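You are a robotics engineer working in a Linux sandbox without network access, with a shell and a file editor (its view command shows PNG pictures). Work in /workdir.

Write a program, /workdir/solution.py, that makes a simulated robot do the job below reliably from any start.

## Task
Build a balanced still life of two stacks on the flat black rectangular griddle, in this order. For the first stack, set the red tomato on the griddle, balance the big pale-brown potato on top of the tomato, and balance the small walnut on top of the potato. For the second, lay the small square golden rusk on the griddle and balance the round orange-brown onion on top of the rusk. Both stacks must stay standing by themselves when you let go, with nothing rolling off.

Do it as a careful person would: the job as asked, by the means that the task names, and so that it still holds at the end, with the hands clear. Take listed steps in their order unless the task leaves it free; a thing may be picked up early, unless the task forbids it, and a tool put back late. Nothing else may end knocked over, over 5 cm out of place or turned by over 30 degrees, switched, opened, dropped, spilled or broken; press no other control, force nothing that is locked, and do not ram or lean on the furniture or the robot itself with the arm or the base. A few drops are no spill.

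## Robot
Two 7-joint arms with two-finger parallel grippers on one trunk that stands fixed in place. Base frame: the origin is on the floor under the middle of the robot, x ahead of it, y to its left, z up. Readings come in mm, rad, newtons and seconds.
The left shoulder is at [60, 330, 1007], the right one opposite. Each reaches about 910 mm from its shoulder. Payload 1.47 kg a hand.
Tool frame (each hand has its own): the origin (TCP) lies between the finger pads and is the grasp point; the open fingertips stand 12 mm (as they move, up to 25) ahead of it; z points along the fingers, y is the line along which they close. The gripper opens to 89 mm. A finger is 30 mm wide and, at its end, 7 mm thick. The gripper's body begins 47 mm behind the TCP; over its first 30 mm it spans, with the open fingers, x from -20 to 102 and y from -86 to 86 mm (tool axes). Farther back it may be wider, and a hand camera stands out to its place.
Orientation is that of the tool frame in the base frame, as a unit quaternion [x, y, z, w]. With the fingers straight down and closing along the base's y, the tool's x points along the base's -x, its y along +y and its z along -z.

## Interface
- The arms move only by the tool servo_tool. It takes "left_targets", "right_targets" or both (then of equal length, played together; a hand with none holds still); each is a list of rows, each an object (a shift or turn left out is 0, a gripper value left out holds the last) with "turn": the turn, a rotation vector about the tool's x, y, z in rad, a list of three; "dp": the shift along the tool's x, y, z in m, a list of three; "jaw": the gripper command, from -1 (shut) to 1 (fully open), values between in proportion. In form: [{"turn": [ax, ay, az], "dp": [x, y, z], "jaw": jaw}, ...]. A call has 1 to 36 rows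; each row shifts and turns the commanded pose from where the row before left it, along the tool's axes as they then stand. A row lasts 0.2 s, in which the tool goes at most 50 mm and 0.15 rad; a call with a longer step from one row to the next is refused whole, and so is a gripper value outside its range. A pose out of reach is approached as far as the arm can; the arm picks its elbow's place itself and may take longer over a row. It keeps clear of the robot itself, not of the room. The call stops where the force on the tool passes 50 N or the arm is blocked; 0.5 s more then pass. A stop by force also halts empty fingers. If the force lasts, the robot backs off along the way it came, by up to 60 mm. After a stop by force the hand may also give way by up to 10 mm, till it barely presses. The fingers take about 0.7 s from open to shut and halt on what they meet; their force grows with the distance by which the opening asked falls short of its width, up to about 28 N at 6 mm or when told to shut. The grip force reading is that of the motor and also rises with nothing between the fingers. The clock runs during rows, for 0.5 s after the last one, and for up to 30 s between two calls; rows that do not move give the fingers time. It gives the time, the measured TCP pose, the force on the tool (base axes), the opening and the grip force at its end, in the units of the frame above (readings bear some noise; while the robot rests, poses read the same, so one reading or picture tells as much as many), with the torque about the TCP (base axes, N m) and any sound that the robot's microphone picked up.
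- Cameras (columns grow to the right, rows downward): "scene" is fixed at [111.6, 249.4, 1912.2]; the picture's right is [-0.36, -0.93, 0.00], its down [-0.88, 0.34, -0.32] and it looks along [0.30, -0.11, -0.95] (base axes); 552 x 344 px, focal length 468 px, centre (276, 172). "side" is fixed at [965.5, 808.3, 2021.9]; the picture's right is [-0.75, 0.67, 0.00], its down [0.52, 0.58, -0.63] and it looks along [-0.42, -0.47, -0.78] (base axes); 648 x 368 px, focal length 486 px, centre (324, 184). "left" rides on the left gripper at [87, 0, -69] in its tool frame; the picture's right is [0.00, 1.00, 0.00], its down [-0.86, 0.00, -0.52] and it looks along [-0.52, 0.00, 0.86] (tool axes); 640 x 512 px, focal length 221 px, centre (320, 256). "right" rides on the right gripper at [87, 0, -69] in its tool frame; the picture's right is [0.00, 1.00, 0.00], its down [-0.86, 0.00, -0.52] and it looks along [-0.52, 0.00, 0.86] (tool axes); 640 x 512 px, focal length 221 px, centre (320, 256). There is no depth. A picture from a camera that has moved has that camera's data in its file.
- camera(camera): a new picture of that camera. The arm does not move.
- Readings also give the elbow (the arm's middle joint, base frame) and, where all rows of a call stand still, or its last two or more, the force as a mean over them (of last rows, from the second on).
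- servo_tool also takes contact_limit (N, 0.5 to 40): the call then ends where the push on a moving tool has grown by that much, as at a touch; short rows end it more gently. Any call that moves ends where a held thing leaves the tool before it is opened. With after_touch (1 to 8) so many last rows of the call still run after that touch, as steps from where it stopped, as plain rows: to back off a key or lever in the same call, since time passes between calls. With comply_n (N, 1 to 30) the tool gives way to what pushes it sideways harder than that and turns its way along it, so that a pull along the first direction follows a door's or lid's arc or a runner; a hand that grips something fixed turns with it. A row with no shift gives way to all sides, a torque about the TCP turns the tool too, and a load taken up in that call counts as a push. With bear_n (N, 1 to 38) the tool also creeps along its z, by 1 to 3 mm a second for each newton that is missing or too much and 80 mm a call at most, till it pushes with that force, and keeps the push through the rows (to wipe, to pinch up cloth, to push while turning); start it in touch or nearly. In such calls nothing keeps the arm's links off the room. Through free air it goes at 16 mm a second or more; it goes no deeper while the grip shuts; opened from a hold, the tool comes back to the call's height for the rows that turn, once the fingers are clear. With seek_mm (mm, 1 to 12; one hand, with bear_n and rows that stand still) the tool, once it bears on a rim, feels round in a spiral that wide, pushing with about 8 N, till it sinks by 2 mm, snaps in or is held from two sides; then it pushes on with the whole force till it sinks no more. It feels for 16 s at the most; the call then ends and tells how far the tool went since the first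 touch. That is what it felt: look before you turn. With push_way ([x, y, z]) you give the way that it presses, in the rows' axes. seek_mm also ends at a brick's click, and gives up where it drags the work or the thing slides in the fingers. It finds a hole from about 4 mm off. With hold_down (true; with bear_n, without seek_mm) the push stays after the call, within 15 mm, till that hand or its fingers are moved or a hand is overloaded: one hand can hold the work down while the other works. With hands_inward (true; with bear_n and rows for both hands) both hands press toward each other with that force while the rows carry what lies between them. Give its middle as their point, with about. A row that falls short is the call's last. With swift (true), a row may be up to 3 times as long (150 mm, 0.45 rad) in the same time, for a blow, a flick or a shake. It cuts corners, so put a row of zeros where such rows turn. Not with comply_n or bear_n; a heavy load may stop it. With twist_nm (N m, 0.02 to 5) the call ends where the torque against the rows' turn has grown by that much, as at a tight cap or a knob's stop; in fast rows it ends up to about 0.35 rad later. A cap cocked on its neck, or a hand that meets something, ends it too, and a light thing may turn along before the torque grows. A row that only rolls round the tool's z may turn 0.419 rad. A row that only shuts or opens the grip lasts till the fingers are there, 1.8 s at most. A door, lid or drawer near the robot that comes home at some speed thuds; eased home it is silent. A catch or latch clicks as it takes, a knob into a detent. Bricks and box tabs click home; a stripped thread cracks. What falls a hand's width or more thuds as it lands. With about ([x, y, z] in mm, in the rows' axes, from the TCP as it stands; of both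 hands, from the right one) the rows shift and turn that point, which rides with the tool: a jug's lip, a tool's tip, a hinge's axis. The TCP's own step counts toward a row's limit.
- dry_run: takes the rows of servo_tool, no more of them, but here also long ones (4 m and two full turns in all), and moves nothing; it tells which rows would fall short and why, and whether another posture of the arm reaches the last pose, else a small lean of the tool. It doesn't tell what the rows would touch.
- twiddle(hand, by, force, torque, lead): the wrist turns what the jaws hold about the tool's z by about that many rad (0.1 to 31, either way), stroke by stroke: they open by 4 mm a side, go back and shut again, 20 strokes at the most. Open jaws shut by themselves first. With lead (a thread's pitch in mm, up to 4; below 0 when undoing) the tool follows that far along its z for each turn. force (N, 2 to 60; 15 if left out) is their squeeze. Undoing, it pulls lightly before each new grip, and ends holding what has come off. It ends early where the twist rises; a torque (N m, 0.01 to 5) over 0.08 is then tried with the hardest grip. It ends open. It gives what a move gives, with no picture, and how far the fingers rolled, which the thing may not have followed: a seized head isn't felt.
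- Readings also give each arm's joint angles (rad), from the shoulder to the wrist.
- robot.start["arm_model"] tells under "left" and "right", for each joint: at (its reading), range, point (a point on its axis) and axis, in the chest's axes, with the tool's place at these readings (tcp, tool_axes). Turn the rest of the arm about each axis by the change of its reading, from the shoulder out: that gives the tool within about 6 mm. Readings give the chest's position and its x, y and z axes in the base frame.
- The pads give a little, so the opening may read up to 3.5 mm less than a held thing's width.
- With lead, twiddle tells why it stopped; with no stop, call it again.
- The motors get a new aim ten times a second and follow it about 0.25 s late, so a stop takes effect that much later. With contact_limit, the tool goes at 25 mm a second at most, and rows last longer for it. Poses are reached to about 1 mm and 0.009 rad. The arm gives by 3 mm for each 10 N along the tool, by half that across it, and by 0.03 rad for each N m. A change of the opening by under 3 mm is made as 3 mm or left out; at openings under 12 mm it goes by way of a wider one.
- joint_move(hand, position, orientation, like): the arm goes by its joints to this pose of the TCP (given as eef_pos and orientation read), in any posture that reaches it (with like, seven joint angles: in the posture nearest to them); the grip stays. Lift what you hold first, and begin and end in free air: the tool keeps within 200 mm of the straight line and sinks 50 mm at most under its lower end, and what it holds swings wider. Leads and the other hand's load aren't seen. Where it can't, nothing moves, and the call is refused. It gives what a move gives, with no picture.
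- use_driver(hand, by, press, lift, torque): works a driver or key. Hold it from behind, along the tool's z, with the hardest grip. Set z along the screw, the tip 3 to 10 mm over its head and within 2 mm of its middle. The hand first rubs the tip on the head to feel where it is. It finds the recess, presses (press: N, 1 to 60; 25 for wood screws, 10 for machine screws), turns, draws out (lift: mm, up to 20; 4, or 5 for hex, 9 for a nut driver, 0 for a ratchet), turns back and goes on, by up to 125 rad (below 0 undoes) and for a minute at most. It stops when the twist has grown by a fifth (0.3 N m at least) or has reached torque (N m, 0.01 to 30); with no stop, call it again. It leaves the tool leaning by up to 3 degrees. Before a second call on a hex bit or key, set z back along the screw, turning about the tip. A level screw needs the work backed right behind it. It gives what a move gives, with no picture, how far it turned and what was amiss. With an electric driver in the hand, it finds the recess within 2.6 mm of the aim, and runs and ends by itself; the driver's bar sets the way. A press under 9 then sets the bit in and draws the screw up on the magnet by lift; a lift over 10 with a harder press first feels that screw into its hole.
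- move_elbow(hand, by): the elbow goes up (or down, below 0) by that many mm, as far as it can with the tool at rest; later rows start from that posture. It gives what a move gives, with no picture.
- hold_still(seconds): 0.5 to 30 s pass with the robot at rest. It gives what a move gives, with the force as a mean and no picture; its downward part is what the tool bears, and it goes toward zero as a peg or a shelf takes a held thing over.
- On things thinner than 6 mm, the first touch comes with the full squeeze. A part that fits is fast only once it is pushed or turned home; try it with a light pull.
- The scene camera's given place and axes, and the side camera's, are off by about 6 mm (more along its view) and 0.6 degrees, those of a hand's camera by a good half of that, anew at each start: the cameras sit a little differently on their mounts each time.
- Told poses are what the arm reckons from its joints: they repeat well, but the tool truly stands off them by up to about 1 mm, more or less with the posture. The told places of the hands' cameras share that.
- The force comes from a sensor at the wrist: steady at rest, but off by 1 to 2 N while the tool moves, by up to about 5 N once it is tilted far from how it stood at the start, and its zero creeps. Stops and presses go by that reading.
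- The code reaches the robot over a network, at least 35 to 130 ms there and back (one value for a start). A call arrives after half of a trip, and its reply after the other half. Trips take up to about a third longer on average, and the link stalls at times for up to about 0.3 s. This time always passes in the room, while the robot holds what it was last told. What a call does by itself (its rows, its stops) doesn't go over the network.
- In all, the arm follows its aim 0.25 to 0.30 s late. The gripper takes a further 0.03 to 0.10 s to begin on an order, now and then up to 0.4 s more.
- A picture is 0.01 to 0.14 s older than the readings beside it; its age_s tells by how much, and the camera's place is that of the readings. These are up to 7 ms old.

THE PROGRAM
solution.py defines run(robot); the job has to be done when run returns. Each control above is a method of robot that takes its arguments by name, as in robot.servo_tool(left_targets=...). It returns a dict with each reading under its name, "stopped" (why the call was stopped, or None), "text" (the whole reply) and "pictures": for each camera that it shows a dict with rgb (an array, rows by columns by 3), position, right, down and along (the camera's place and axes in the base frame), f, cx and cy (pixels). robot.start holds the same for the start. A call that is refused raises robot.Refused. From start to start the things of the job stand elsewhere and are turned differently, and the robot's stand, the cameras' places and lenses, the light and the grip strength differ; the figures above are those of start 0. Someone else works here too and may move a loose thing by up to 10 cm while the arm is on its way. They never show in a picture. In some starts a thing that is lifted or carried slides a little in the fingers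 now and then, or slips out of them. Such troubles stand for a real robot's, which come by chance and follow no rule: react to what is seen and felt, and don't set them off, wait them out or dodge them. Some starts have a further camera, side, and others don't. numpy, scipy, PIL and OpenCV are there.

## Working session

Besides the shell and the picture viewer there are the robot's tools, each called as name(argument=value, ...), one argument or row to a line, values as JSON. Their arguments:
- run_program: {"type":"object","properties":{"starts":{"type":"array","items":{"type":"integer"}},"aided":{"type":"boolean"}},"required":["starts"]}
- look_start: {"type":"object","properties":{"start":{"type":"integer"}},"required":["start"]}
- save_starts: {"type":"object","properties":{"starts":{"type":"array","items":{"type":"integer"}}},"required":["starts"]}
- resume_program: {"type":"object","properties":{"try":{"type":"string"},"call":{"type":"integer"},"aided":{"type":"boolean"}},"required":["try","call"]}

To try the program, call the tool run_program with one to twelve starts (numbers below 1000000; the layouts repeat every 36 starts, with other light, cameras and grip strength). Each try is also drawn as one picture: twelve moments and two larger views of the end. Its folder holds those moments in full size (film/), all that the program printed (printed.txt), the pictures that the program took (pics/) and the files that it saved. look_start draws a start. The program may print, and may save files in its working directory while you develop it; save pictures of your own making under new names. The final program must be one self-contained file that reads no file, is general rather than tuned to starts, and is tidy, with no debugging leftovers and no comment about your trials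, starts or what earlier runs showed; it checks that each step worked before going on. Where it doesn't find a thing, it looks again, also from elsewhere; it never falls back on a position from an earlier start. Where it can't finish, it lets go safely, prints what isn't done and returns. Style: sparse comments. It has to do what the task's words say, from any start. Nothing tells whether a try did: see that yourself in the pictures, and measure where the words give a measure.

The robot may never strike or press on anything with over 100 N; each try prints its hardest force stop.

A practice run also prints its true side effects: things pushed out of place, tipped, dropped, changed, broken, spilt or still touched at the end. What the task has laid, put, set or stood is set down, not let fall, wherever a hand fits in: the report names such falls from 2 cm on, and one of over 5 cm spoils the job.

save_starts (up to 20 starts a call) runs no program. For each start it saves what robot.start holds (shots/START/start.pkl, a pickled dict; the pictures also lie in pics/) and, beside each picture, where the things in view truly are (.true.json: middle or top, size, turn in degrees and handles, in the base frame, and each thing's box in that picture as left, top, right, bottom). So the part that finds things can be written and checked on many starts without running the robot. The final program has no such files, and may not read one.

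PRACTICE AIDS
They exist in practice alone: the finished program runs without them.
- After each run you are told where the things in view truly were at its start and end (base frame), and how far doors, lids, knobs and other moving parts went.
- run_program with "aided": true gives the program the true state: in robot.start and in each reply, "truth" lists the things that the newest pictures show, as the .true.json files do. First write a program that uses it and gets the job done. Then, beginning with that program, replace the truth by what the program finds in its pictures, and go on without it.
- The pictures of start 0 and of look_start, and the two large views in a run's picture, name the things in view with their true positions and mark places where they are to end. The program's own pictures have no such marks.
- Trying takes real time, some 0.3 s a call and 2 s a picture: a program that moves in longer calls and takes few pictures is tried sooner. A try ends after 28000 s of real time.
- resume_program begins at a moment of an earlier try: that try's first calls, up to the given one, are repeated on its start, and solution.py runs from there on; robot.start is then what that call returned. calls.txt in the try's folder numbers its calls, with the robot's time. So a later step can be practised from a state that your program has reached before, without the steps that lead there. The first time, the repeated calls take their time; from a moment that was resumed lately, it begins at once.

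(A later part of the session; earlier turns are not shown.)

View /workdir/runs/045_start70/film.png

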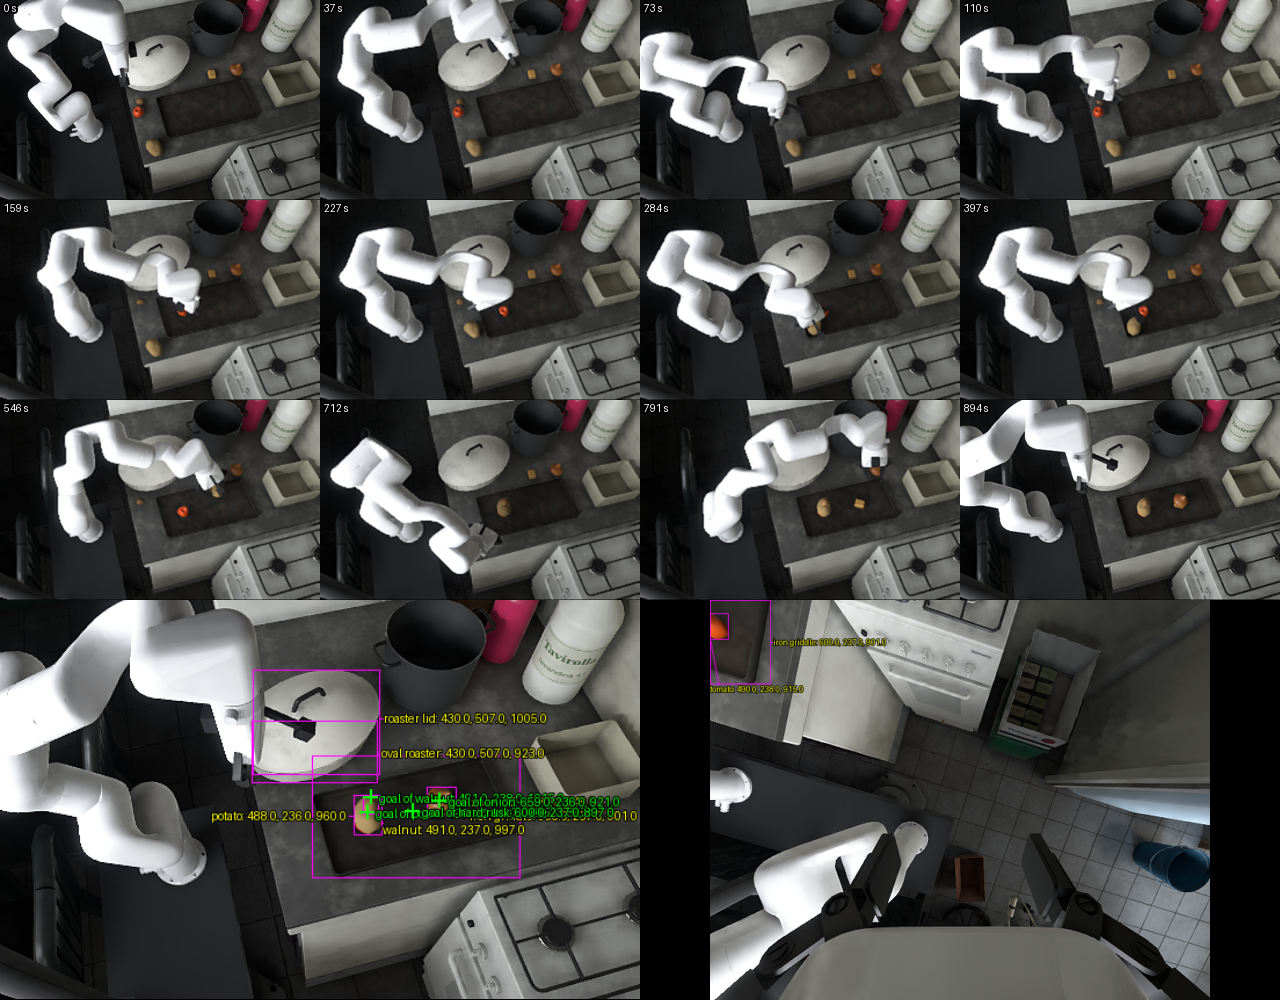

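```bash
cd /workdir/runs/045_start70; cat printed.txt; ls pics | grep -c png; ls pics | grep png | tr '\n' ' ' | cut -c1-2500; echo; awk 'NR>=100 && NR<=330 {printf "%s:%s:%s ", $1,$2,substr($4,1,1)}' calls.txt; echo; cat pics/$(ls pics | grep json | sed -n 40p); cat /workdir/dev/drv.py
```

```text
Setback: the potato is no longer where it was
Setback: the potato slipped out of the fingers
Setback: the potato slipped out of the fingers
Setback: the potato slipped out of the fingers
Both stacks stand.
165
000_left.png 000_right.png 000_scene.png 000_side.png 007_scene.png 008_left.png 009_right.png 012_left.png 015_left.png 017_left.png 019_left.png 021_left.png 024_left.png 026_left.png 028_left.png 030_left.png 033_left.png 035_left.png 037_left.png 039_left.png 042_left.png 044_left.png 048_left.png 052_left.png 059_left.png 064_left.png 068_left.png 072_left.png 077_left.png 083_left.png 090_left.png 092_left.png 094_left.png 104_left.png 109_left.png 112_left.png 127_left.png 131_left.png 133_left.png 135_left.png 137_left.png 141_left.png 144_left.png 148_left.png 150_left.png 152_left.png 158_left.png 160_left.png 165_left.png 167_left.png 169_left.png 171_left.png 177_left.png 181_left.png 184_left.png 186_left.png 189_left.png 196_left.png 198_left.png 201_left.png 207_left.png 210_left.png 214_left.png 218_left.png 220_left.png 224_left.png 228_left.png 231_left.png 237_left.png 240_left.png 242_left.png 244_left.png 247_left.png 252_left.png 254_left.png 257_left.png 263_left.png 266_left.png 269_left.png 274_left.png 276_left.png 278_left.png 281_left.png 284_left.png 290_left.png 293_left.png 295_left.png 297_left.png 300_left.png 305_left.png 307_left.png 310_left.png 316_left.png 319_left.png 322_left.png 326_left.png 328_left.png 330_left.png 334_left.png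 337_left.png 342_left.png 349_left.png 351_left.png 353_left.png 356_left.png 363_left.png 366_left.png 376_left.png 381_left.png 384_left.png 389_left.png 391_left.png 393_left.png 395_left.png 398_left.png 403_left.png 406_left.png 413_left.png 417_left.png 421_left.png 424_left.png 427_left.png 431_left.png 433_left.png 438_left.png 440_left.png 443_left.png 446_left.png 448_left.png 451_left.png 456_left.png 460_left.png 463_left.png 468_left.png 473_left.png 477_left.png 479_left.png 484_left.png 486_left.png 488_left.png 492_left.png 497_left.png 500_left.png 511_left.png 513_left.png 516_left.png 518_left.png 523_left.png 526_left.png 530_left.png 532_left.png 534_left.png 537_left.png 540_left.png 543_left.png 552_left.png 557_left.png 561_left.png 563_left.png 566_left.png 569_left.png 572_left.png 574_left.png 579_left.png 581_left.png 

100:164.5:s 101:165.9:s 102:169.7:s 103:172.7:s 104:174.5:s 105:174.6:c 106:177.1:s 107:179.5:s 108:179.8:c 109:181.7:s 110:181.7:c 111:186.4:s 112:186.4:c 113:188.3:s 114:188.4:c 115:191.5:s 116:194.5:s 117:194.5:c 118:197.4:s 119:200.0:s 120:200.1:c 121:201.9:s 122:203.7:s 123:203.8:c 124:205.9:s 125:205.9:c 126:207.8:s 127:207.9:c 128:210.2:s 129:212.4:s 130:214.6:s 131:215.7:m 132:215.8:c 133:218.8:s 134:218.8:c 135:221.6:s 136:224.2:s 137:226.8:s 138:226.8:c 139:228.5:s 140:228.6:c 141:232.7:s 142:232.7:c 143:235.0:s 144:235.0:c 145:237.3:s 146:239.5:s 147:241.7:s 148:243.1:m 149:243.1:c 150:246.3:s 151:248.9:s 152:251.5:s 153:251.5:c 154:253.8:s 155:253.8:c 156:256.2:s 157:256.3:c 158:258.7:s 159:260.3:s 160:260.4:c 161:263.9:s 162:265.8:s 163:267.6:s 164:269.9:s 165:272.0:s 166:272.1:c 167:274.2:s 168:274.3:c 169:277.4:s 170:280.4:s 171:280.4:c 172:283.5:s 173:286.5:s 174:289.5:s 175:292.5:s 176:292.6:c 177:294.1:s 178:295.1:s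 179:295.2:c 180:298.2:s 181:300.2:s 182:300.3:c 183:303.0:s 184:305.6:s 185:308.2:s 186:308.2:c 187:309.9:s 188:310.0:c 189:312.6:s 190:314.0:s 191:315.0:s 192:315.1:c 193:317.6:s 194:320.0:s 195:320.0:c 196:322.6:s 197:325.0:s 198:325.0:c 199:328.1:s 200:331.1:s 201:334.2:s 202:337.2:s 203:337.2:c 204:342.0:s 205:344.0:s 206:344.0:c 207:346.3:s 208:346.3:c 209:348.8:s 210:348.8:c 211:351.7:s 212:353.1:s 213:353.1:c 214:354.9:s 215:357.9:s 216:360.9:s 217:361.0:c 218:363.1:s 219:363.2:c 220:366.3:s 221:369.3:s 222:369.3:c 223:372.5:s 224:375.4:s 225:378.4:s 226:381.5:s 227:381.5:c 228:383.2:s 229:384.2:s 230:384.3:c 231:387.4:s 232:389.4:s 233:389.5:c 234:392.2:s 235:394.8:s 236:397.4:s 237:397.4:c 238:399.1:s 239:399.2:c 240:402.3:s 241:402.4:c 242:404.9:s 243:407.3:s 244:407.3:c 245:409.9:s 246:412.2:s 247:412.3:c 248:415.4:s 249:418.4:s 250:421.4:s 251:424.4:s 252:424.5:c 253:429.0:s 254:431.0:s 255:431.1:c 256:433.3:s 257:433.4:c 258:435.8:s 259:435.9:c 260:438.7:s 261:440.2:s 262:440.3:c 263:442.1:s 264:445.1:s 265:448.1:s 266:448.2:c 267:450.3:s 268:450.3:c 269:453.4:s 270:456.4:s 271:456.5:c 272:459.6:s 273:462.6:s 274:465.6:s 275:468.6:s 276:468.6:c 277:470.2:s 278:471.2:s 279:471.2:c 280:474.4:s 281:476.3:s 282:476.4:c 283:479.3:s 284:481.9:s 285:484.4:s 286:484.5:c 287:486.2:s 288:486.3:c 289:489.4:s 290:489.5:c 291:492.0:s 292:494.4:s 293:494.4:c 294:497.0:s 295:499.4:s 296:499.4:c 297:502.5:s 298:505.5:s 299:508.5:s 300:511.5:s 301:511.6:c 302:516.0:s 303:518.6:s 304:521.2:s 305:523.8:s 306:526.4:s 307:526.4:c 308:528.7:s 309:528.7:c 310:531.2:s 311:531.2:c 312:533.6:s 313:535.2:s 314:535.2:c 315:536.8:s 316:539.6:s 317:542.4:s 318:545.2:s 319:546.4:s 320:546.5:c 321:547.9:s 322:548.9:s 323:549.0:c 324:550.4:s 325:551.8:s 326:553.2:s 327:554.6:s 328:556.0:s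 329:559.8:s 330:562.8:s 
{"position": [322.4, 17.4, 1048.8], "right": [-0.6253, -0.7804, 0.0049], "down": [-0.4536, 0.3686, 0.8114], "along": [-0.635, 0.5052, -0.5845], "f": 221.3, "cx": 320.0, "cy": 256.0, "age_s": 0.109}
# ======== practice driver (logging only, plus optional injected drops)
import pickle, time, traceback
np.set_printoptions(precision=1, suppress=True, linewidth=200)
_NAMES=dict(tomato='tomato',potato='potato',walnut='walnut',rusk='hard rusk',onion='onion')
_TR={}; _PICS=[]; _J=[None]; _LOG=open('log.txt','w'); _T0=time.time()
def _tilt(F): return np.degrees(np.arccos(np.clip(F.rot[2,2],-1,1)))
def _log(*a):
    j=_J[0]; print('%4.0f %4.0f'%(time.time()-_T0, j.arm.reply['clock'] if j and j.arm else 0),*a,file=_LOG,flush=True)
def _look(self):
    r=self.robot.camera(camera=self.side); p=dict(r['pictures'][self.side])
    for t in r.get('truth') or []: _TR[t['name']]=t
    p.update(J=self.reading('joint angles'),held=_J[0].load and _J[0].load.thing.name,pos=self.tool.pos,R=self.tool.rot,gap=self.gap,truth=r.get('truth'),side=self.side,tag=traceback.extract_stack()[-2].name,lens=self.lens_error.copy(),clock=self.reply['clock'])
    v=View(p,self); v.n=len(_PICS); p.pop('rgb'); _PICS.append(p); return v
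Arm.look=_look
def _err(thing,F):
    t=_TR.get(_NAMES[thing.name])
    if not t: return 'at %s yaw %d tilt %d'%(F.pos,np.degrees(F.yaw),_tilt(F))
    return 'at %s err %s dyaw %d tilt %d/%d'%(F.pos.round(),F.pos-t['centre'],np.degrees(wrap(F.yaw-np.radians(t['yaw']))),_tilt(F),t['tilt'])
def _wrap(cls,name,after):
    f=getattr(cls,name)
    def g(self,*a,**k):
        try: r=f(self,*a,**k)
        except Exception as e:
            if not hasattr(e,'told'): _log(name,'SETBACK',e if isinstance(e,Setback) else 'BUG '+traceback.format_exc()); e.told=1
            raise
        m=after(self,r,*a,**k)
        if m: _log(name,m)
        return r
    setattr(cls,name,g)
def _trk(j,t):
    k=j.room.tracks.get(t); return '%s none'%t.name if k is None else '%s %s n%d e%.2f'%(t.name,_err(t,k.frame),len(k.outlines),k.error)
def _sv(j,r):
    pickle.dump(dict(tall=j.room.tall,truth=dict(_TR),griddle=j.room.griddle and (j.room.griddle.pos,j.room.griddle.rot)),open('room.pkl','wb'))
    g=_TR.get('iron griddle'); G=j.room.griddle
    return 'griddle %s\n   '%(G and (G.pos-(g['centre'] if g else 0),round(np.degrees(G.yaw),1)),)+'\n   '.join(_trk(j,t) for t in j.things)
_wrap(Job,'first_look',lambda j,r:'%s floor %.1f %s'%(j.arm.side,j.room.floor,j.stretch.ravel()))
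_wrap(Job,'settle_levels',lambda j,r:'floor %.1f lens %s'%(j.room.floor,j.arm.lens_error*[1,1,1,1e3,1e3,1e3,10]))
_wrap(Job,'survey',_sv)
def _st(j,r,t,F):
    k=j.room.tracks.get(t); _PICS[-1]['study']=r and (t.name,k.frame.pos,k.frame.rot)
    return '#%d %s %s%s%s %s'%(len(_PICS)-1,r,_trk(j,t),' lean %d'%np.degrees(t.lean(k.frame)) if r else '',' LOST '+','.join(o.name for o in j.lost) if j.lost else '',_rel(t) if j.stands(t) else '')
_wrap(Job,'study',_st)
_wrap(Job,'presence',lambda j,r,t,v:r<0 and '#%d %s %s'%(v.n,r,_trk(j,t)))
_wrap(Job,'moved',lambda j,r,t,v:'#%d %s %s'%(v.n,r,_trk(j,t)))
_re=Arm.raise_elbow
def _e(a):
    e,t,c=a.reading('elbow'),a.tool,a.reply['clock']; _re(a)
    if a.reply['clock']!=c: _log('elbow',e.round(),a.reading('elbow')-e,'tool',a.tool.pos-t.pos,'%.3f %.1fs'%(t.apart(a.tool)[1],a.reply['clock']-c),a.reply['stopped'])
Arm.raise_elbow=_e
_wrap(Job,'weigh_up',lambda j,r,v:'#%d%s%s %s e%.2f sh %s grip %s F%.1f gap %.1f'%(v.n,' SLID'*bool(r),' UNSURE'*(not j.load.sure),_err(j.load.thing,v.tool@j.load.grip),j.load.track.error,' '.join('%.2f'%o.share for o in j.load.track.outlines),j.load.grip.pos,j.arm.reading('gripper_force'),j.arm.gap))
_wrap(Job,'touch_down',lambda j,r,g,o:'%s off %s F %s'%(r,j.arm.tool.pos-g.pos,(np.array(_FS),_FS.clear())[0]))
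_wrap(Job,'refind_griddle',lambda j,r:'%s'%j.room.griddle.pos)
for _n in ('travel','fetch','deliver','locate','pick','take_stock'): _wrap(Job,_n,lambda j,r,*a:None)
def _rel(t):
    a,b=_TR.get(_NAMES[t.name]),t.base and _TR.get(_NAMES[t.base.name])
    if not (a and b): return ''
    return 'REL %s yaw %d tilt %d/%d'%(yawed(-np.radians(b['yaw']))@(np.array(a['centre'])-b['centre']),np.degrees(wrap(np.radians(a['yaw']-b['yaw']))),a['tilt'],b['tilt'])
_release=Job.release
def _r(j): _log('release',j.load.thing.name,_rel(j.load.thing) if j.load.final else 'ASIDE'); _release(j)
Job.release=_r
def _gr(p,r,t,flat,b,rough=False,margin=2.5):
    F=p.room.tracks[t].frame
    return '%s%s '%(t.name,' ROUGH'*rough+' TIGHT'*(margin<0))+('NONE' if not r else 'spin %d tilt %d roll %d spare %d hold %s turn %d of %d flat %s'%(np.degrees(p.arm.split(Frame(F.pos,r.rot))[1]),np.degrees(np.arcsin(r.rot[2,0])),np.degrees(np.arcsin(r.rot[2,1])),r.spare,r.hold,np.degrees(np.linalg.norm(swing(-F.rot[2],r.underside))),np.degrees(t.lean(F)),flat[0]))
_wrap(Planner,'grasp',_gr)
_wrap(Planner,'lift',lambda p,r,l:np.linalg.norm((r.pos-p.arm.aim.pos)[:2])>1 and str(r.pos-p.arm.aim.pos))
_wrap(Planner,'route',lambda p,r,g,gap,load:load and len(r)>1 and 'from %d via %s -> %s'%(p.arm.aim.pos[2],[int(f.pos[2]) for f in r[:-1]],g.pos.round()))
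_wrap(Arm,'move',lambda a,r,g,*x,**k:(not r) and 'FAIL %s lean %s spin %.1f off %s J %s | %s'%(g.pos.round(),a.split(g)[0],a.split(g)[1],a.tool.pos-g.pos,a.reading('joint angles'),a.reply['stopped']))
_FS=[]
_sink=Arm.sink
def _s(self,*a): f=_sink(self,*a); _FS.append(f); return f
Arm.sink=_s
_wrap(Arm,'set_gap',lambda a,r,g,*x:'%.1f -> %.1f F %.1f'%(g,a.gap,a.reading('gripper_force')))
_init=Job.__init__
def _i(self,robot): _init(self,robot); _J[0]=self
Job.__init__=_i
_run=run
def run(robot):
    try: _run(robot)
    finally: import resource; _log('end MB',resource.getrusage(0).ru_maxrss//1024); pickle.dump(_PICS,open('pics.pkl','wb'))
```

```bash
cd /workdir/runs/045_start70; python - <<'E'
import cv2,numpy as np,json
ns=[165,167,169,171,177,181,184,186,189,196,198,201,207,210,214,218,220,224,228,231,237,240,242,244,247,252,254,257,263,266,269,274,276,278,281,284,290,293,295,297,300,305,307,310,316,319,322,326]
ims=[]
for n in ns:
    im=cv2.imread(f'pics/{n:03d}_left.png')[60:460,120:520]; im=cv2.resize(im,(200,200),interpolation=cv2.INTER_AREA)
    cv2.putText(im,str(n),(2,14),0,0.5,(0,255,0),1); ims.append(im)
cv2.imwrite('/workdir/dev/v70.png',np.vstack([np.hstack(ims[i:i+8]) for i in range(0,48,8)]))
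E
ls pics | grep png | sed -n 1,3p; grep -c camera calls.txt; grep camera calls.txt | awk '{printf "%s ",$1}' | cut -c1-700
```

```text
000_left.png
000_right.png
000_scene.png
161
5 6 7 10 12 14 16 18 20 22 24 26 28 30 32 34 36 38 41 44 49 53 56 59 63 68 73 75 77 85 89 92 105 108 110 112 114 117 120 123 125 127 132 134 138 140 142 144 149 153 155 157 160 166 168 171 176 179 182 186 188 192 195 198 203 206 208 210 213 217 219 222 227 230 233 237 239 241 244 247 252 255 257 259 262 266 268 271 276 279 282 286 288 290 293 296 301 307 309 311 314 320 323 333 337 340 345 347 349 351 354 358 361 368 372 375 378 381 385 387 392 394 396 399 401 404 409 413 416 420 425 429 431 436 438 440 443 448 451 462 464 467 469 473 476 480 482 484 487 490 493 501 506 510 512 515 518 521 523 527 529 
```

View /workdir/dev/v70.png

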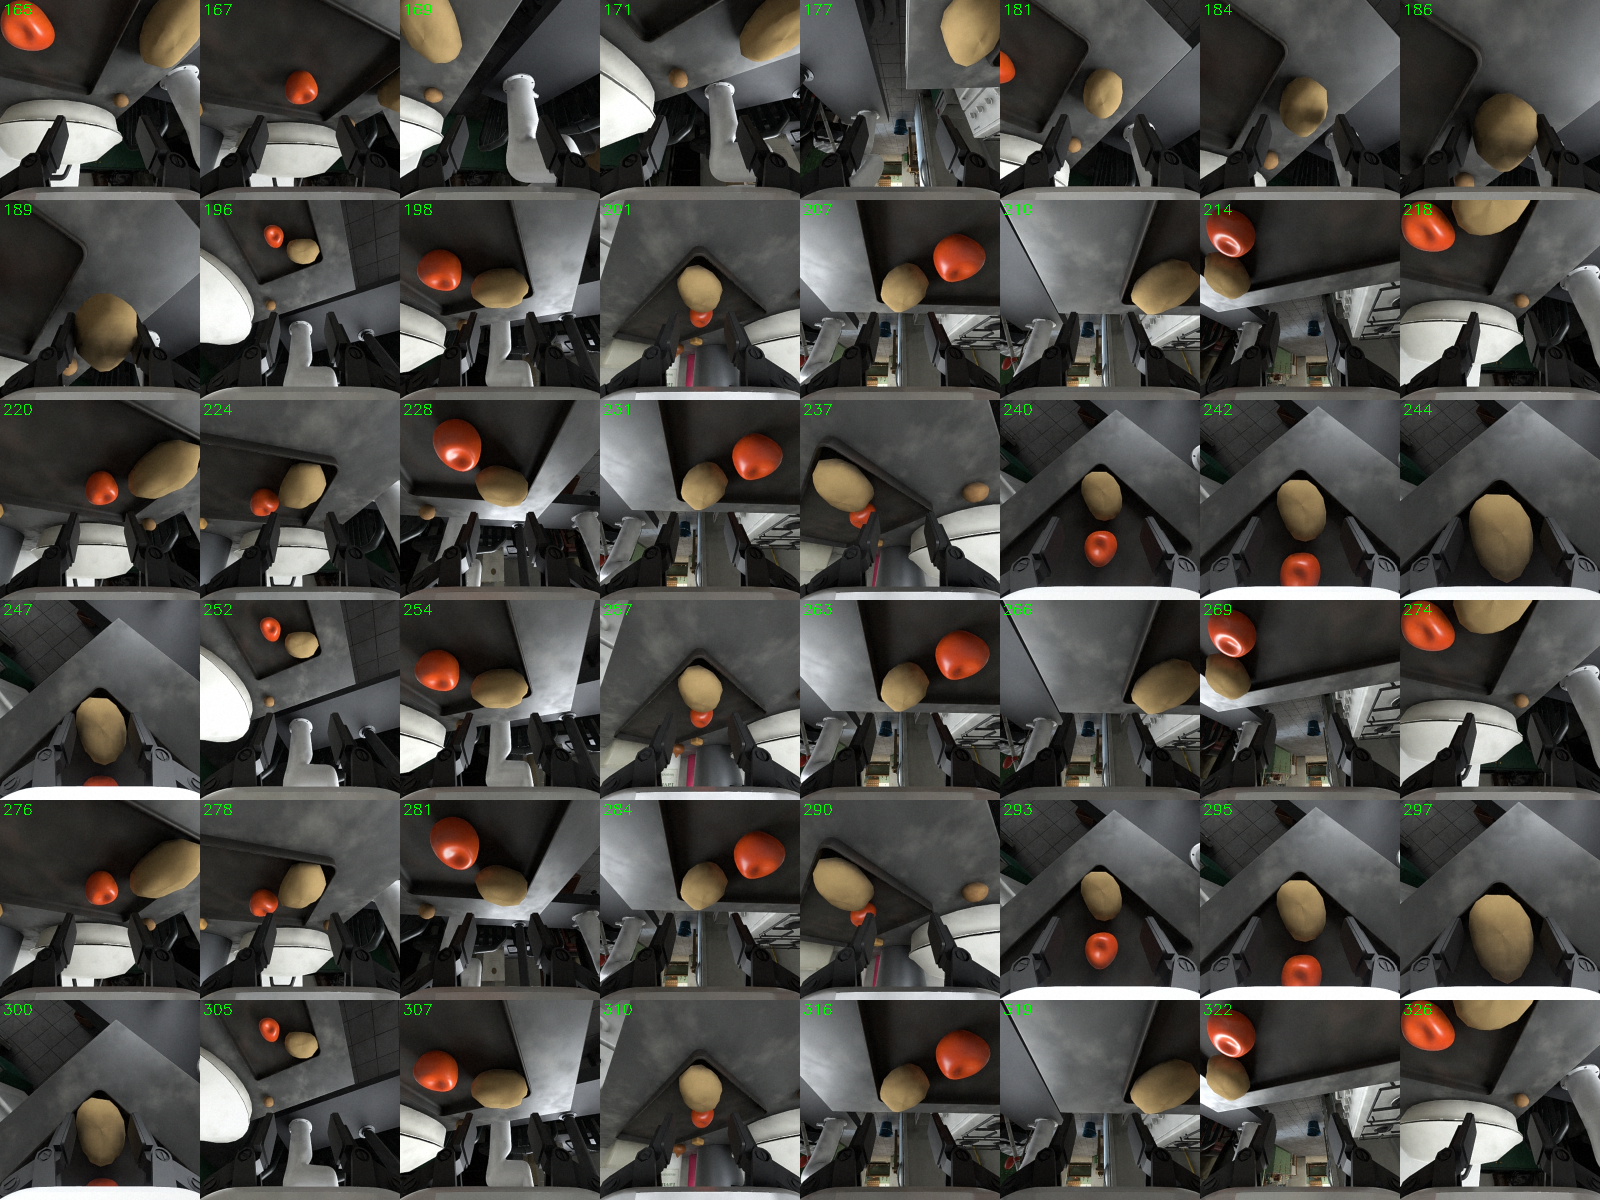

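```bash
cd /workdir/dev; cp ../solution.py final_042.py; sh build.sh drv.py; grep -n "potato" ../runs/041_start357/log.txt | cut -c1-210 | head -40; sed -n 1,182p src/g_room.py
```

```text
7:   potato at [291.4 166.2 916.1] yaw -101 tilt 0 n13 e0.86
29: 465  183 study #36 True potato at [291.4 166.1 916.1] yaw -101 tilt 0 n3 e0.72 lean 0 
30: 466  183 grasp potato spin 90 tilt 51 roll 0 spare 16 hold (0, 0) turn 0 of 0 flat [441.7 235.2 938.8]
31: 481  190 moved #37 False potato at [291.2 165.9 915.9] yaw -101 tilt 0 n4 e0.80
32: 486  192 moved #38 False potato at [291.2 165.8 915.9] yaw -101 tilt 0 n5 e0.75
33: 493  195 moved #39 False potato at [291.2 165.7 915.8] yaw -101 tilt 0 n6 e0.76
38: 518  204 travel SETBACK the potato slipped out of the fingers
42: 580  228 study #45 True potato at [257.6 246.5 913.3] yaw 99 tilt 167 n4 e1.12 lean 167 
44: 657  261 study #52 True potato at [257.7 246.5 913.2] yaw 94 tilt 168 n4 e0.99 lean 168 
45: 660  261 grasp potato ROUGH spin 55 tilt -17 roll 0 spare 11 hold (0.0, 0.0) turn 56 of 168 flat [609.6 236.1 895.2]
46: 693  276 moved #53 False potato at [257.6 246.5 913.2] yaw 94 tilt 168 n5 e1.08
47: 699  278 moved #54 False potato at [257.5 246.5 913.2] yaw 94 tilt 168 n6 e1.09
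48: 705  280 moved #55 False potato at [257.5 246.5 913.4] yaw 96 tilt 168 n7 e1.11
56: 790  305 release potato ASIDE
57: 885  347 study #62 True potato at [655.1 243.2 918.1] yaw 144 tilt 165 n4 e1.18 lean 165 
58: 889  347 grasp potato ROUGH spin -36 tilt 0 roll -22 spare 11 hold (0.0, 0.0) turn 55 of 165 flat [609.6 236.1 895.2]
59: 921  362 moved #63 False potato at [655.  243.1 918.1] yaw 144 tilt 164 n5 e1.09
60: 927  364 moved #64 False potato at [655. 243. 918.] yaw 144 tilt 164 n6 e1.01
61: 933  367 moved #65 False potato at [654.9 243.  917.8] yaw 143 tilt 165 n7 e1.10
70:1021  393 release potato ASIDE
72:1098  426 study #74 True potato at [610.1 229.3 923. ] yaw -96 tilt 114 n4 e1.48 lean 114 
73:1102  426 grasp potato ROUGH spin 70 tilt 25 roll -20 spare 11 hold (0.0, 0.0) turn 57 of 114 flat [609.6 236.1 895.2]
74:1124  437 moved #75 False potato at [610.1 229.3 922.9] yaw -96 tilt 113 n5 e1.41
75:1130  440 moved #76 False potato at [610.2 229.2 922.8] yaw -96 tilt 113 n6 e1.42
76:1136  442 moved #77 False potato at [610.2 229.3 922.6] yaw -96 tilt 113 n7 e1.41
83:1207  464 release potato ASIDE
84:1283  498 study #84 True potato at [613.4 243.3 924.3] yaw -66 tilt 47 n4 e1.27 lean 47 
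85:1284  498 grasp potato ROUGH spin -65 tilt 14 roll 22 spare 11 hold (0.0, 0.0) turn 38 of 47 flat [609.6 236.1 895.2]
87:1314  511 moved #85 False potato at [613.5 243.6 924.2] yaw -66 tilt 47 n5 e1.23
88:1320  514 moved #86 False potato at [613.5 243.6 924.2] yaw -66 tilt 47 n6 e1.23
89:1325  516 moved #87 False potato at [613.5 243.7 924.1] yaw -66 tilt 48 n7 e1.25
96:1399  540 release potato ASIDE
97:1482  574 study #94 True potato at [608.7 233.6 920.6] yaw 25 tilt 0 n4 e1.33 lean 0 
98:1482  574 grasp potato spin 40 tilt 0 roll 0 spare 16 hold (0, 0) turn 0 of 0 flat [441.6 235.1 938.6]
99:1498  580 moved #95 False potato at [608.7 233.7 920.6] yaw 25 tilt 0 n5 e1.27
100:1504  582 moved #96 False potato at [608.6 233.6 920.5] yaw 25 tilt 0 n6 e0.93
101:1511  585 moved #97 False potato at [608.5 233.5 920.3] yaw 25 tilt 0 n7 e0.63
110:1575  605 release potato 
111:1618  626 study #104 True potato at [440.2 234.8 962.1] yaw 73 tilt 8 n3 e0.90 lean 8 
125:1711  665 moved #112 False potato at [440.  234.6 962.2] yaw 73 tilt 8 n4 e0.91
# ---------------------------------------------------------------- the counter and what stands on it

def depth_points(view, others, floor):
    """Points that this view and its neighbours agree on, by a sweep of level planes."""
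    def pinhole(camera):
        return np.c_[camera.f * np.eye(3, 2), np.r_[camera.centre, 1]] @ camera.frame.rot.T

    def mean(image):
        return cv2.blur(image, (7, 7))

    own, seen = cv2.split(view.shades()[::2, ::2])
    own_mean = mean(own)
    own_spread = mean(own * own) - own_mean ** 2
    eye, to_ray = view.camera.frame.pos, np.linalg.inv(pinhole(view.camera)) @ np.diag([2, 2, 1])
    drops = 1 / np.linspace(1 / (eye[2] - floor + 900), 1 / (eye[2] - floor - 230), 90)
    scores = np.zeros((len(drops), *own.shape), np.float32)
    neighbours = [(pinhole(other.camera), other.camera.frame.pos, other.shades()) for other in others]
    for score, drop in zip(scores, drops):
        count = np.zeros_like(own)
        for to_pixel, other_eye, shades in neighbours:
            warp = to_pixel @ (drop * np.eye(3) - np.outer(eye - other_eye, UP)) @ to_ray
            shade, shown = cv2.split(cv2.warpPerspective(
                shades, warp, own.shape[::-1], flags=cv2.INTER_LINEAR | cv2.WARP_INVERSE_MAP))
            shade_mean, shown = mean(shade), mean(shown) > 0.999
            spread = own_spread + mean(shade * shade) - shade_mean ** 2
            likeness = 2 * (mean(shade * own) - shade_mean * own_mean) / (spread + 2e-4)
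            score += shown * np.maximum(likeness / (1 + 4 * (shade_mean - own_mean) ** 2), 0) ** 2
            count += shown
        score /= np.maximum(count, 2.5)
    best, top = scores.argmax(0), scores.max(0)
    scores[abs(np.arange(len(drops))[:, None, None] - best) <= 4] = 0
    rows, columns = np.nonzero((top > 0.5) & (scores.max(0) < 0.8 * top) & (mean(seen) > 0.999))
    rays = view.camera.rays(2 * np.c_[columns, rows])
    steep = rays[:, 2] < -0.35
    return eye + rays[steep] * (drops[best[rows, columns]][steep] / -rays[steep, 2])[:, None]


def tall_points(views, floor, ignored, cell=7.0):
    """Columns for everything that stands higher than the griddle, where two views bear it out."""
    corner, count = np.mean([view.eye[:2] for view in views], axis=0) - 100 * cell, 200
    heights = np.zeros((len(views), count, count))
    for height, view in zip(heights, views):
        others = sorted(views, key=lambda other: np.linalg.norm(other.eye - view.eye))
        points = depth_points(view, others[1:5], floor)
        cells = ((points[:, :2] - corner) // cell).astype(int)
        inside = ((cells >= 0) & (cells < count)).all(1)
        np.maximum.at(height, tuple(cells[inside].T), points[inside, 2] - floor)
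    height = np.sort(heights, axis=0)[-2]
    tops = np.dstack([corner + (np.indices(height.shape).transpose(1, 2, 0) + 0.5) * cell, floor + height])
    tall = height > 42
    tall[tall] = ~ignored(tops[tall])
    labels, _ = ndimage.label(tall, np.ones((3, 3)))
    tall &= np.bincount(labels.ravel())[labels] > 5

    # Plain surfaces give no depth, so gaps between tall points count as nearly as tall.
    radius = np.hypot(*np.mgrid[-18:19, -18:19]) * cell
    gaps = ndimage.binary_closing(tall, radius[10:-10, 10:-10] < 58) & ~tall
    tops[gaps, 2] = floor + ndimage.grey_dilation(height * tall, structure=-0.45 * radius)[gaps]
    solid = tall | gaps
    walls = solid & ~ndimage.binary_erosion(solid, iterations=4)
    columns = (tops[walls][::2, None] - np.arange(18, 240, 18)[:, None] * UP).reshape(-1, 3)
    return np.vstack([tops[solid], columns[columns[:, 2] > floor + 10]])


def ridge_map(views, plane):
    """Per point of a level grid, how much brighter it is than its neighbours, and how many views show it."""
    ridges, count = np.zeros((2, *plane.shape[:2]), np.float32)
    for view in views:
        pixels = view.camera.project(plane).astype(np.float32)
        shade, shown = cv2.split(cv2.remap(view.shades(), pixels, None, cv2.INTER_LINEAR))
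        shown = cv2.erode(shown, np.ones((5, 5))) > 0.999
        ridge = -cv2.Laplacian(cv2.GaussianBlur(shade, (0, 0), 0.7), cv2.CV_32F, ksize=3)
        ridges += shown * ridge / (abs(ridge) + 0.1)
        count += shown
    return ridges / (count + 0.5), count


def find_griddle(views, floor, middle, cell=2.0, span=460):
    """Fits the rim, a thin bright line on all four sides; gives the griddle's frame, or None."""
    steps = (np.arange(span) - span / 2) * cell
    x, y = np.meshgrid(middle[0] + steps, middle[1] + steps)
    ridges, _ = ridge_map(views, np.dstack([x, y, np.full_like(x, floor + GRIDDLE[2])]))
    half = np.round((GRIDDLE[:2] / 2 - 2) / cell).astype(int)
    best, found = 0.3, None
    for angle in np.radians(np.arange(0, 180, 0.5)):
        rot = yawed(angle)[:2, :2]
        warp = np.c_[rot, (np.eye(2) - rot) @ [span / 2, span / 2]]
        own = cv2.warpAffine(ridges, warp, (span, span), flags=cv2.INTER_LINEAR | cv2.WARP_INVERSE_MAP)
        ends = cv2.dilate(cv2.blur(own, (1, 2 * half[1] - 7)), np.ones((1, 3)))
        sides = cv2.dilate(cv2.blur(own, (2 * half[0] - 7, 1)), np.ones((3, 1)))
        score = np.prod([np.maximum(np.roll(edge, sign * by, axis), 0) for sign in (1, -1)
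                         for edge, by, axis in ((ends, half[0], 1), (sides, half[1], 0))], axis=0)
        score = cv2.blur(score, (3, 3))
        if score.max() ** 0.25 > best:
            row, column = np.unravel_index(score.argmax(), score.shape)
            best = score.max() ** 0.25
            found = Frame(np.r_[middle[:2] + rot @ steps[[column, row]], floor], yawed(angle))
    return found


def rim_shows(view, griddle):
    """Whether the rim lies where it is expected, as far as this view shows it."""
    if view.eye[2] < griddle.pos[2] + 100:
        return True
    x, y = np.meshgrid(np.arange(-220.0, 221, 2), np.arange(-110.0, 111, 2))
    ridges, count = ridge_map([view], griddle.to_outer(np.dstack([x, y, np.full_like(x, GRIDDLE[2])])))
    for quarter in range(4):
        strip, shown = (np.rot90(image, quarter)[1:12, 10:-10] for image in (ridges, count))
        shown = shown.all(0)
        if shown.sum() > 45 and strip[:, shown].mean(1).max() < 0.1:
            return False
    return True


@dataclass
class Load:
    thing: Thing
    grip: Frame            # the thing's frame in the tool's
    underside: np.ndarray
    gap: float
    track: Track = None
    final: bool = True     # bound for its place in the stack
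    remote: bool = False   # to be laid out of the way
    sure: bool = True      # the grip is known well
    landing: bool = False
    rounds: int = 0


class Room:
    """What is known of the counter, and how close the arm comes to it."""

    def __init__(self, arm, floor):
        self.arm, self.floor = arm, floor
        self.griddle, self.tall, self.tracks = None, np.zeros((0, 3)), {}

    def food_or_robot(self, points):
        shoulder = self.arm.shoulder
        known = np.hypot(points[:, 0] - shoulder[0], abs(points[:, 1]) - abs(shoulder[1])) < 130
        for thing, track in self.tracks.items():
            known |= thing.distance(track.frame.to_inner(points)) < 24
        return known

    def on_griddle(self, place, margin=0.0):
        return bool(self.griddle) and (abs(self.griddle.to_inner(place)[:2]) < GRIDDLE[:2] / 2 - margin).all()

    def ground(self, place):
        return self.floor + GRIDDLE_FLOOR * self.on_griddle(place)

    def obstacles(self, *but):
        points = [self.tall] + [track.skin for thing, track in self.tracks.items() if thing not in but]
        if self.griddle:
            corners = np.array([[1, 1, 2], [-1, 1, 2], [-1, -1, 2], [1, -1, 2]]) * GRIDDLE / 2
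            rim = np.vstack([np.linspace(a, b, 70) for a, b in zip(corners, np.roll(corners, 1, axis=0))])
            points += [self.griddle.to_outer(rim * size) for size in ([1, 1, 1], [1, 1, 0.5], [0.98, 0.96, 0.9])]
        return np.vstack(points)

    def hidden(self, thing, place, eye):
        """Whether something stands in the line of sight to the thing."""
        around, back = self.obstacles(thing) - place, unit(eye - place)
        in_line = np.linalg.norm(np.cross(around, back), axis=1) < thing.width / 2
        return (in_line & (around @ back > 0) & (around[:, 2] > 0)).any()

    def clearance(self, tool, gap, points, load=None):
        """Least distance from the hand and the arm to the points; a load's counts double."""
        boxes = hand_boxes(gap)
        local = tool.to_inner(points)
        local = local[(abs(local - [30, 0, -115]) < [120, 130, 215]).all(1)]
        outside = np.maximum(boxes[:, 0] - local[:, None], local[:, None] - boxes[:, 1])
        distances = [np.linalg.norm(np.maximum(outside, 0), axis=2) + np.minimum(outside.max(2), 0)]
        distances.append(tool.to_outer(box_corners(boxes[6:]))[..., 2] - self.floor - GRIDDLE_FLOOR)
        if load:
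            near = local[np.linalg.norm(local - load.grip.pos, axis=1) < 70]
            distances.append(2 * load.thing.distance(load.grip.to_inner(near)))
        wrist = self.arm.wrist(tool)
        joints = [self.arm.shoulder, self.arm.elbow(wrist), wrist, tool.moved(z=-247).pos]
        high = points[points[:, 2] > self.floor + 90]
        for a, b in zip(joints, joints[1:]):
            share = np.clip((high - a) @ (b - a) / ((b - a) @ (b - a)), 0, 1)
            distances.append(np.linalg.norm(high - a - share[:, None] * (b - a), axis=1) - 65)
        return min(d.min(initial=40.0) for d in distances)
```

run_program(
  starts=[70],
  aided=true,
)

```text
start 70: the program ran to its end; ended at 593 s after 362 calls; force stops 0; side effects: none; picture: runs/046_start70/film.png
truly, at the start (base frame, mm): tomato middle [301.0, 284.0, 911.0], turned -82.0 degrees; iron griddle middle [600.0, 237.0, 901.0], turned 0.0 degrees; potato middle [328.0, 114.0, 914.0], turned -69.0 degrees; walnut middle [319.0, 337.0, 905.0], turned 0.0 degrees; hard rusk middle [681.0, 395.0, 902.0], turned -99.0 degrees; onion middle [801.0, 386.0, 920.0], turned 179.0 degrees; roaster lid middle [430.0, 507.0, 1005.0], turned -160.0 degrees; oval roaster middle [430.0, 507.0, 923.0], turned -160.0 degrees; oven knob middle [679.0, -360.0, 745.0], turned to -0.0 degrees (shut 0.0, open 210.0); front right ring knob middle [679.0, -285.0, 745.0], turned to -0.0 degrees (shut 0.0, open 180.0); back right ring knob middle [679.0, -210.0, 745.0], turned to -0.0 degrees (shut 0.0, open 180.0)
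truly, at the end (base frame, mm): tomato middle [490.0, 237.0, 915.0], turned 57.0 degrees; iron griddle middle [600.0, 237.0, 901.0], turned 0.0 degrees; potato middle [488.0, 234.0, 960.0], turned 90.0 degrees; walnut middle [490.0, 239.0, 997.0], turned 77.0 degrees; hard rusk middle [659.0, 235.0, 906.0], turned -30.0 degrees; onion middle [659.0, 235.0, 948.0], turned 135.0 degrees; roaster lid middle [430.0, 507.0, 1005.0], turned -160.0 degrees; oval roaster middle [430.0, 507.0, 923.0], turned -160.0 degrees
truly, parts that move: oven knob turns from 0 (shut) to 210 (open) degrees: -0 at the start, -0 to -0 on the way, -0 at the end; front right ring knob turns from 0 (shut) to 180 (open) degrees: -0 at the start, -0 to -0 on the way, -0 at the end; back right ring knob turns from 0 (shut) to 180 (open) degrees: -0 at the start, -0 to -0 on the way, -0 at the end; cooker igniter button slides from 0 (shut) to 5 (open) mm: -0 at the start, -0 to -0 on the way, -0 at the end; front left ring knob turns from 0 (shut) to 180 (open) degrees: -0 at the start, -0 to -0 on the way, -0 at the end; back left ring knob turns from 0 (shut) to 180 (open) degrees: -0 at the start, -0 to -0 on the way, -0 at the end
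Both stacks stand.
```

```bash
cd /workdir/runs; cat 046_start70/printed.txt; cut -c1-220 046_start70/log.txt | sed -n 12,75p; echo ----; sed -n 29,42p 041_start357/log.txt | cut -c1-220; echo; grep -h "grasp potato spin" 0[12]*/log.txt 041*/log.txt | awk '{print $6,$8}' | sort | uniq -c | sort -k3n | awk '{printf "%s×(%s,%s) ",$1,$2,$3}'
```

```text
Both stacks stand.
 209  112 study #24 True tomato at [301. 284. 911.] err [ 0.2  0.1 -0.3] dyaw 1 tilt 0/7 n3 e1.50 lean 0 
 209  112 grasp tomato spin -86 tilt 0 roll 0 spare 16 hold (0, 0) turn 0 of 0 flat [489.  235.9 893.9]
 229  125 elbow [ -62.  508. 1212.] [-36.1 -70.8  23.1] tool [ 0.  -0.1 -0.1] 0.003 1.2s None
 230  125 moved #25 False tomato at [301. 284. 911.] err [ 0.2  0.1 -0.3] dyaw 1 tilt 0/7 n4 e1.37
 234  127 moved #26 False tomato at [301. 284. 911.] err [ 0.2  0.  -0.4] dyaw 1 tilt 0/7 n5 e1.23
 239  130 moved #27 False tomato at [301. 284. 911.] err [ 0.1  0.1 -0.4] dyaw 0 tilt 0/7 n6 e1.18
 244  132 set_gap 45.5 -> 46.1 F 0.6
 247  134 set_gap 49.4 -> 48.8 F 0.0
 250  135 set_gap 44.3 -> 45.6 F 2.7
 252  137 set_gap 48.9 -> 49.1 F 0.1
 256  138 set_gap 42.9 -> 45.2 F 3.8
 259  140 set_gap 41.1 -> 44.0 F 8.4
 264  141 weigh_up #28 at [301. 286. 939.] err [ 0.2  1.6 -1.8] dyaw 6 tilt 1/7 e1.43 sh 0.52 grip [-0.5 -0.8 14.8] F7.6 gap 44.0
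 264  141 route from 953 via [963, 963] -> [447. 203. 965.]
 286  150 weigh_up #29 at [445. 204. 949.] err [-2.2 -0.1 -2.1] dyaw 8 tilt 1/9 e1.30 sh 0.52 0.44 grip [-0.7 -0.9 14.8] F7.4 gap 44.0
 286  150 route from 964 via [947] -> [490. 237. 938.]
 294  153 weigh_up #30 at [488. 238. 922.] err [-1.4 -0.3 -1.4] dyaw 5 tilt 1/7 e1.50 sh 0.52 0.43 grip [-1.2 -1.  15.4] F7.0 gap 43.5
 319  163 touch_down True off [ 0.3 -0.3 -0.5] F [-0.1  0.1 -0.1  0.1  0.  -0.2  0.9]
 319  163 release tomato 
 349  178 study #33 True tomato at [489. 238. 914.] err [-1.1  0.8 -0.5] dyaw 2 tilt 0/7 n3 e1.55 lean 0 
 373  193 elbow [-134.  335. 1233.] [16.1 33.   9.1] tool [ 0.1  0.  -0.1] 0.000 1.0s None
 374  193 study #36 True potato at [328. 114. 914.] err [-0.4 -0.4  0.4] dyaw 0 tilt 0/0 n3 e0.84 lean 0 
 374  193 grasp potato spin -24 tilt 0 roll 0 spare 16 hold (0, 0) turn 0 of 0 flat [489.4 235.3 936.3]
 389  201 moved #37 False potato at [328. 114. 914.] err [-0.3 -0.4  0.3] dyaw 0 tilt 0/0 n4 e0.79
 393  203 moved #38 False potato at [328. 114. 914.] err [-0.2 -0.4  0.3] dyaw 0 tilt 0/0 n5 e0.72
 397  206 moved #39 False potato at [328. 114. 914.] err [-0.2 -0.4  0.2] dyaw 0 tilt 0/0 n6 e0.78
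 403  209 set_gap 50.0 -> 56.4 F 16.5
 409  211 weigh_up #40 SLID UNSURE at [329. 115. 920.] err [-0.3 -0.4 -0.3] dyaw 0 tilt 0/1 e0.72 sh 0.62 grip [-0.6 -0.3 28.7] F16.8 gap 54.1
 409  211 route from 949 via [1004, 1004] -> [655. 291. 982.]
 429  219 weigh_up #41 UNSURE at [655. 292. 952.] err [-0.2 -0.1  0. ] dyaw 0 tilt 0/1 e0.72 sh 0.62 grip [-0.6 -0.3 28.7] F16.2 gap 54.1
 433  220 weigh_up #42 UNSURE at [660. 237. 941.] err [-0.7 -0.   0.9] dyaw 0 tilt 0/1 e0.72 sh 0.62 grip [-0.6 -0.3 28.7] F16.9 gap 54.1
 478  240 touch_down True off [0.2 0.  0.3] F [-1.1 -0.9 -1.2 -0.9 -0.7 -1.1 -1.1 -1.2 -1.1 -0.8 -0.8 -0.8 -0.6  0.3]
 478  240 release potato REL [  93.1 -143.4   25. ] yaw -147 tilt 1/7
 540  273 study #46 True potato at [660. 237. 919.] err [ 0.  -0.1  0.7] dyaw 0 tilt 1/0 n4 e1.16 lean 1 
 540  273 grasp potato spin 104 tilt 0 roll 0 spare 16 hold (0, 0) turn 0 of 1 flat [489.4 235.3 936.3]
 564  288 elbow [ 234.  223. 1223.] [-0.9 34.7 15. ] tool [-0.3 -0.2  0.1] 0.000 1.2s None
 565  288 moved #47 False potato at [660. 237. 919.] err [0.1 0.  0.7] dyaw 0 tilt 1/0 n5 e1.11
 569  290 moved #48 False potato at [660. 237. 919.] err [0.  0.1 0.7] dyaw 0 tilt 1/0 n6 e1.12
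 573  293 moved #49 False potato at [660. 237. 918.] err [0.1 0.1 0.5] dyaw 0 tilt 1/0 n7 e1.13
 579  296 set_gap 50.0 -> 56.4 F 16.4
 584  297 weigh_up #50 at [660. 236. 948.] err [-0.4  0.4 -0.2] dyaw 0 tilt 1/0 e0.87 sh 0.49 grip [ 1.  -0.7  7. ] F16.4 gap 56.4
 606  306 weigh_up #51 at [482. 289. 995.] err [ 0.1  0.6 -0.8] dyaw 0 tilt 9/11 e1.29 sh 0.49 0.60 grip [ 0.8 -0.7  7.2] F15.1 gap 55.9
 606  306 moved #51 False tomato at [489. 238. 914.] err [-1.   0.6 -0.7] dyaw 2 tilt 0/7 n4 e1.55
 606  306 route from 1002 via [984] -> [486. 234. 974.]
 613  309 weigh_up #52 at [488. 233. 967.] err [ 0.2  0.4 -0.1] dyaw 0 tilt 10/11 e1.60 sh 0.60 0.31 grip [ 0.8 -0.6  7.7] F15.1 gap 55.9
 634  318 touch_down True off [-0.   0.5 -0.4] F [-1.3 -1.2 -1.3 -1.4 -1.4  0.4]
 635  318 weigh_up #53 at [488. 235. 960.] err [ 0.2  0.7 -0.5] dyaw 0 tilt 10/11 e1.59 sh 0.60 0.34 grip [ 0.6 -0.7  7.7] F14.9 gap 55.9
 635  318 release potato REL [-3.6  0.  46. ] yaw 33 tilt 11/7
 667  337 study #56 True potato at [488. 234. 961.] err [-0.9 -0.2 -0.1] dyaw 0 tilt 8/9 n3 e1.03 lean 8 REL [-3.1 -0.8 46. ] yaw 33 tilt 9/7
 682  346 elbow [ -19.  459. 1263.] [-28.2 -68.8  14.9] tool [ 0.2 -0.1  0.3] 0.000 1.3s None
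 691  351 study #59 True walnut at [319. 337. 905.] err [-0.2 -0.1  0. ] dyaw -1 tilt 0/0 n3 e1.07 lean 0 
 692  351 grasp walnut spin -114 tilt 0 roll 0 spare 16 hold (0, 0) turn 0 of 0 flat [490.8 237.7 983. ]
 699  356 elbow [ -78.  492. 1215.] [-26.  -87.8  29. ] tool [-0.2 -0.4  0.2] 0.003 1.2s None
 701  357 moved #60 False walnut at [319. 337. 905.] err [-0.2 -0.1 -0.1] dyaw -1 tilt 0/0 n4 e1.07
 705  359 moved #61 False walnut at [319. 337. 905.] err [-0.1 -0.2 -0.1] dyaw -1 tilt 0/0 n5 e1.06
 709  362 moved #62 False walnut at [319. 337. 905.] err [-0.1 -0.2 -0.1] dyaw -1 tilt 0/0 n6 e1.04
 714  364 set_gap 31.0 -> 34.3 F 16.8
 718  366 weigh_up #63 at [319. 337. 934.] err [-0.1  0.3 -1.2] dyaw 0 tilt 0/0 e1.04 sh 0.57 grip [-1.   0.1 14.9] F16.7 gap 34.3
 718  366 route from 949 via [959, 959] -> [ 448.  272. 1048.]
 732  372 weigh_up #64 at [ 448.  271. 1034.] err [ 0.  -0.4  0.1] dyaw -1 tilt 5/5 e1.06 sh 0.57 0.54 grip [-0.4  0.1 14. ] F16.6 gap 34.3
 732  372 moved #64 False potato at [488. 234. 961.] err [-0.8 -0.3 -0.1] dyaw 0 tilt 8/9 n4 e1.01
 732  372 route from 1048 via [1028] -> [ 491.  238. 1019.]
 739  374 weigh_up #65 at [ 491.  237. 1005.] err [-0.2 -1.1 -0.1] dyaw -1 tilt 4/4 e1.06 sh 0.57 0.54 grip [-0.4  0.1 14. ] F16.3 gap 34.3
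 762  386 touch_down True off [-0.2 -0.3 -1.8] F [ 0.  -0.2 -0.1 -0.  -0.2 -0.3  0.1  1.6]
----
 465  183 study #36 True potato at [291.4 166.1 916.1] yaw -101 tilt 0 n3 e0.72 lean 0 
 466  183 grasp potato spin 90 tilt 51 roll 0 spare 16 hold (0, 0) turn 0 of 0 flat [441.7 235.2 938.8]
 481  190 moved #37 False potato at [291.2 165.9 915.9] yaw -101 tilt 0 n4 e0.80
 486  192 moved #38 False potato at [291.2 165.8 915.9] yaw -101 tilt 0 n5 e0.75
 493  195 moved #39 False potato at [291.2 165.7 915.8] yaw -101 tilt 0 n6 e0.76
 500  198 set_gap 57.9 -> 64.5 F 17.1
 505  200 weigh_up #40 SLID at [292.9 171.2 942. ] yaw -109 tilt 2 e0.64 sh 0.51 grip [ 3.6 -0.3 16.3] F14.6 gap 60.9
 505  200 route from 949 via [989] -> [ 477.  292. 1008.]
 518  204 move FAIL [334. 193. 994.] lean [ 0.4 -0.3  0. ] spin 0.7 off [-1.3 -1.   0. ] J [ 0.8 -0.6  0.   2.5 -0.5  1.3  1.2] | stopped in row 10 (left hand): the held thing left the tool; the commanded pose is now the
 518  204 travel SETBACK the potato slipped out of the fingers
 530  209 elbow [ -32.  515. 1221.] [-18.9 -17.8   6. ] tool [ 0.2 -0.1 -0.2] 0.003 1.0s None
 559  221 elbow [ -40.  495. 1234.] [-44.9 -65.   12.8] tool [-0.1  0.  -0.3] 0.003 1.2s None
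 576  228 elbow [-160.  315. 1207.] [ 6.1 25.9  7.1] tool [0.1 0.  0.3] 0.003 1.0s None
 580  228 study #45 True potato at [257.6 246.5 913.3] yaw 99 tilt 167 n4 e1.12 lean 167 

1×(17,-34) 1×(-106,0) 1×(-23,0) 1×(-35,0) 1×(-38,0) 1×(-39,0) 1×(-4,0) 1×(-43,0) 1×(-44,0) 1×(-47,0) 1×(-5,0) 1×(-55,0) 1×(-57,0) 1×(-59,0) 1×(-60,0) 1×(-71,0) 1×(-83,0) 1×(104,0) 1×(107,0) 1×(112,0) 1×(12,0) 1×(14,0) 1×(16,0) 1×(27,0) 1×(3,0) 1×(30,0) 1×(33,0) 1×(39,0) 1×(41,0) 1×(44,0) 1×(45,0) 1×(49,0) 1×(52,0) 1×(53,0) 1×(56,0) 1×(57,0) 1×(6,0) 1×(60,0) 1×(74,0) 1×(9,0) 1×(97,0) 2×(-1,0) 2×(-45,0) 2×(-52,0) 2×(-64,0) 2×(13,0) 2×(131,0) 2×(15,0) 2×(37,0) 2×(40,0) 2×(48,0) 2×(51,0) 2×(55,0) 2×(75,0) 3×(-82,0) 4×(-11,0) 4×(0,0) 5×(46,0) 1×(92,51) 3×(90,51) 
```

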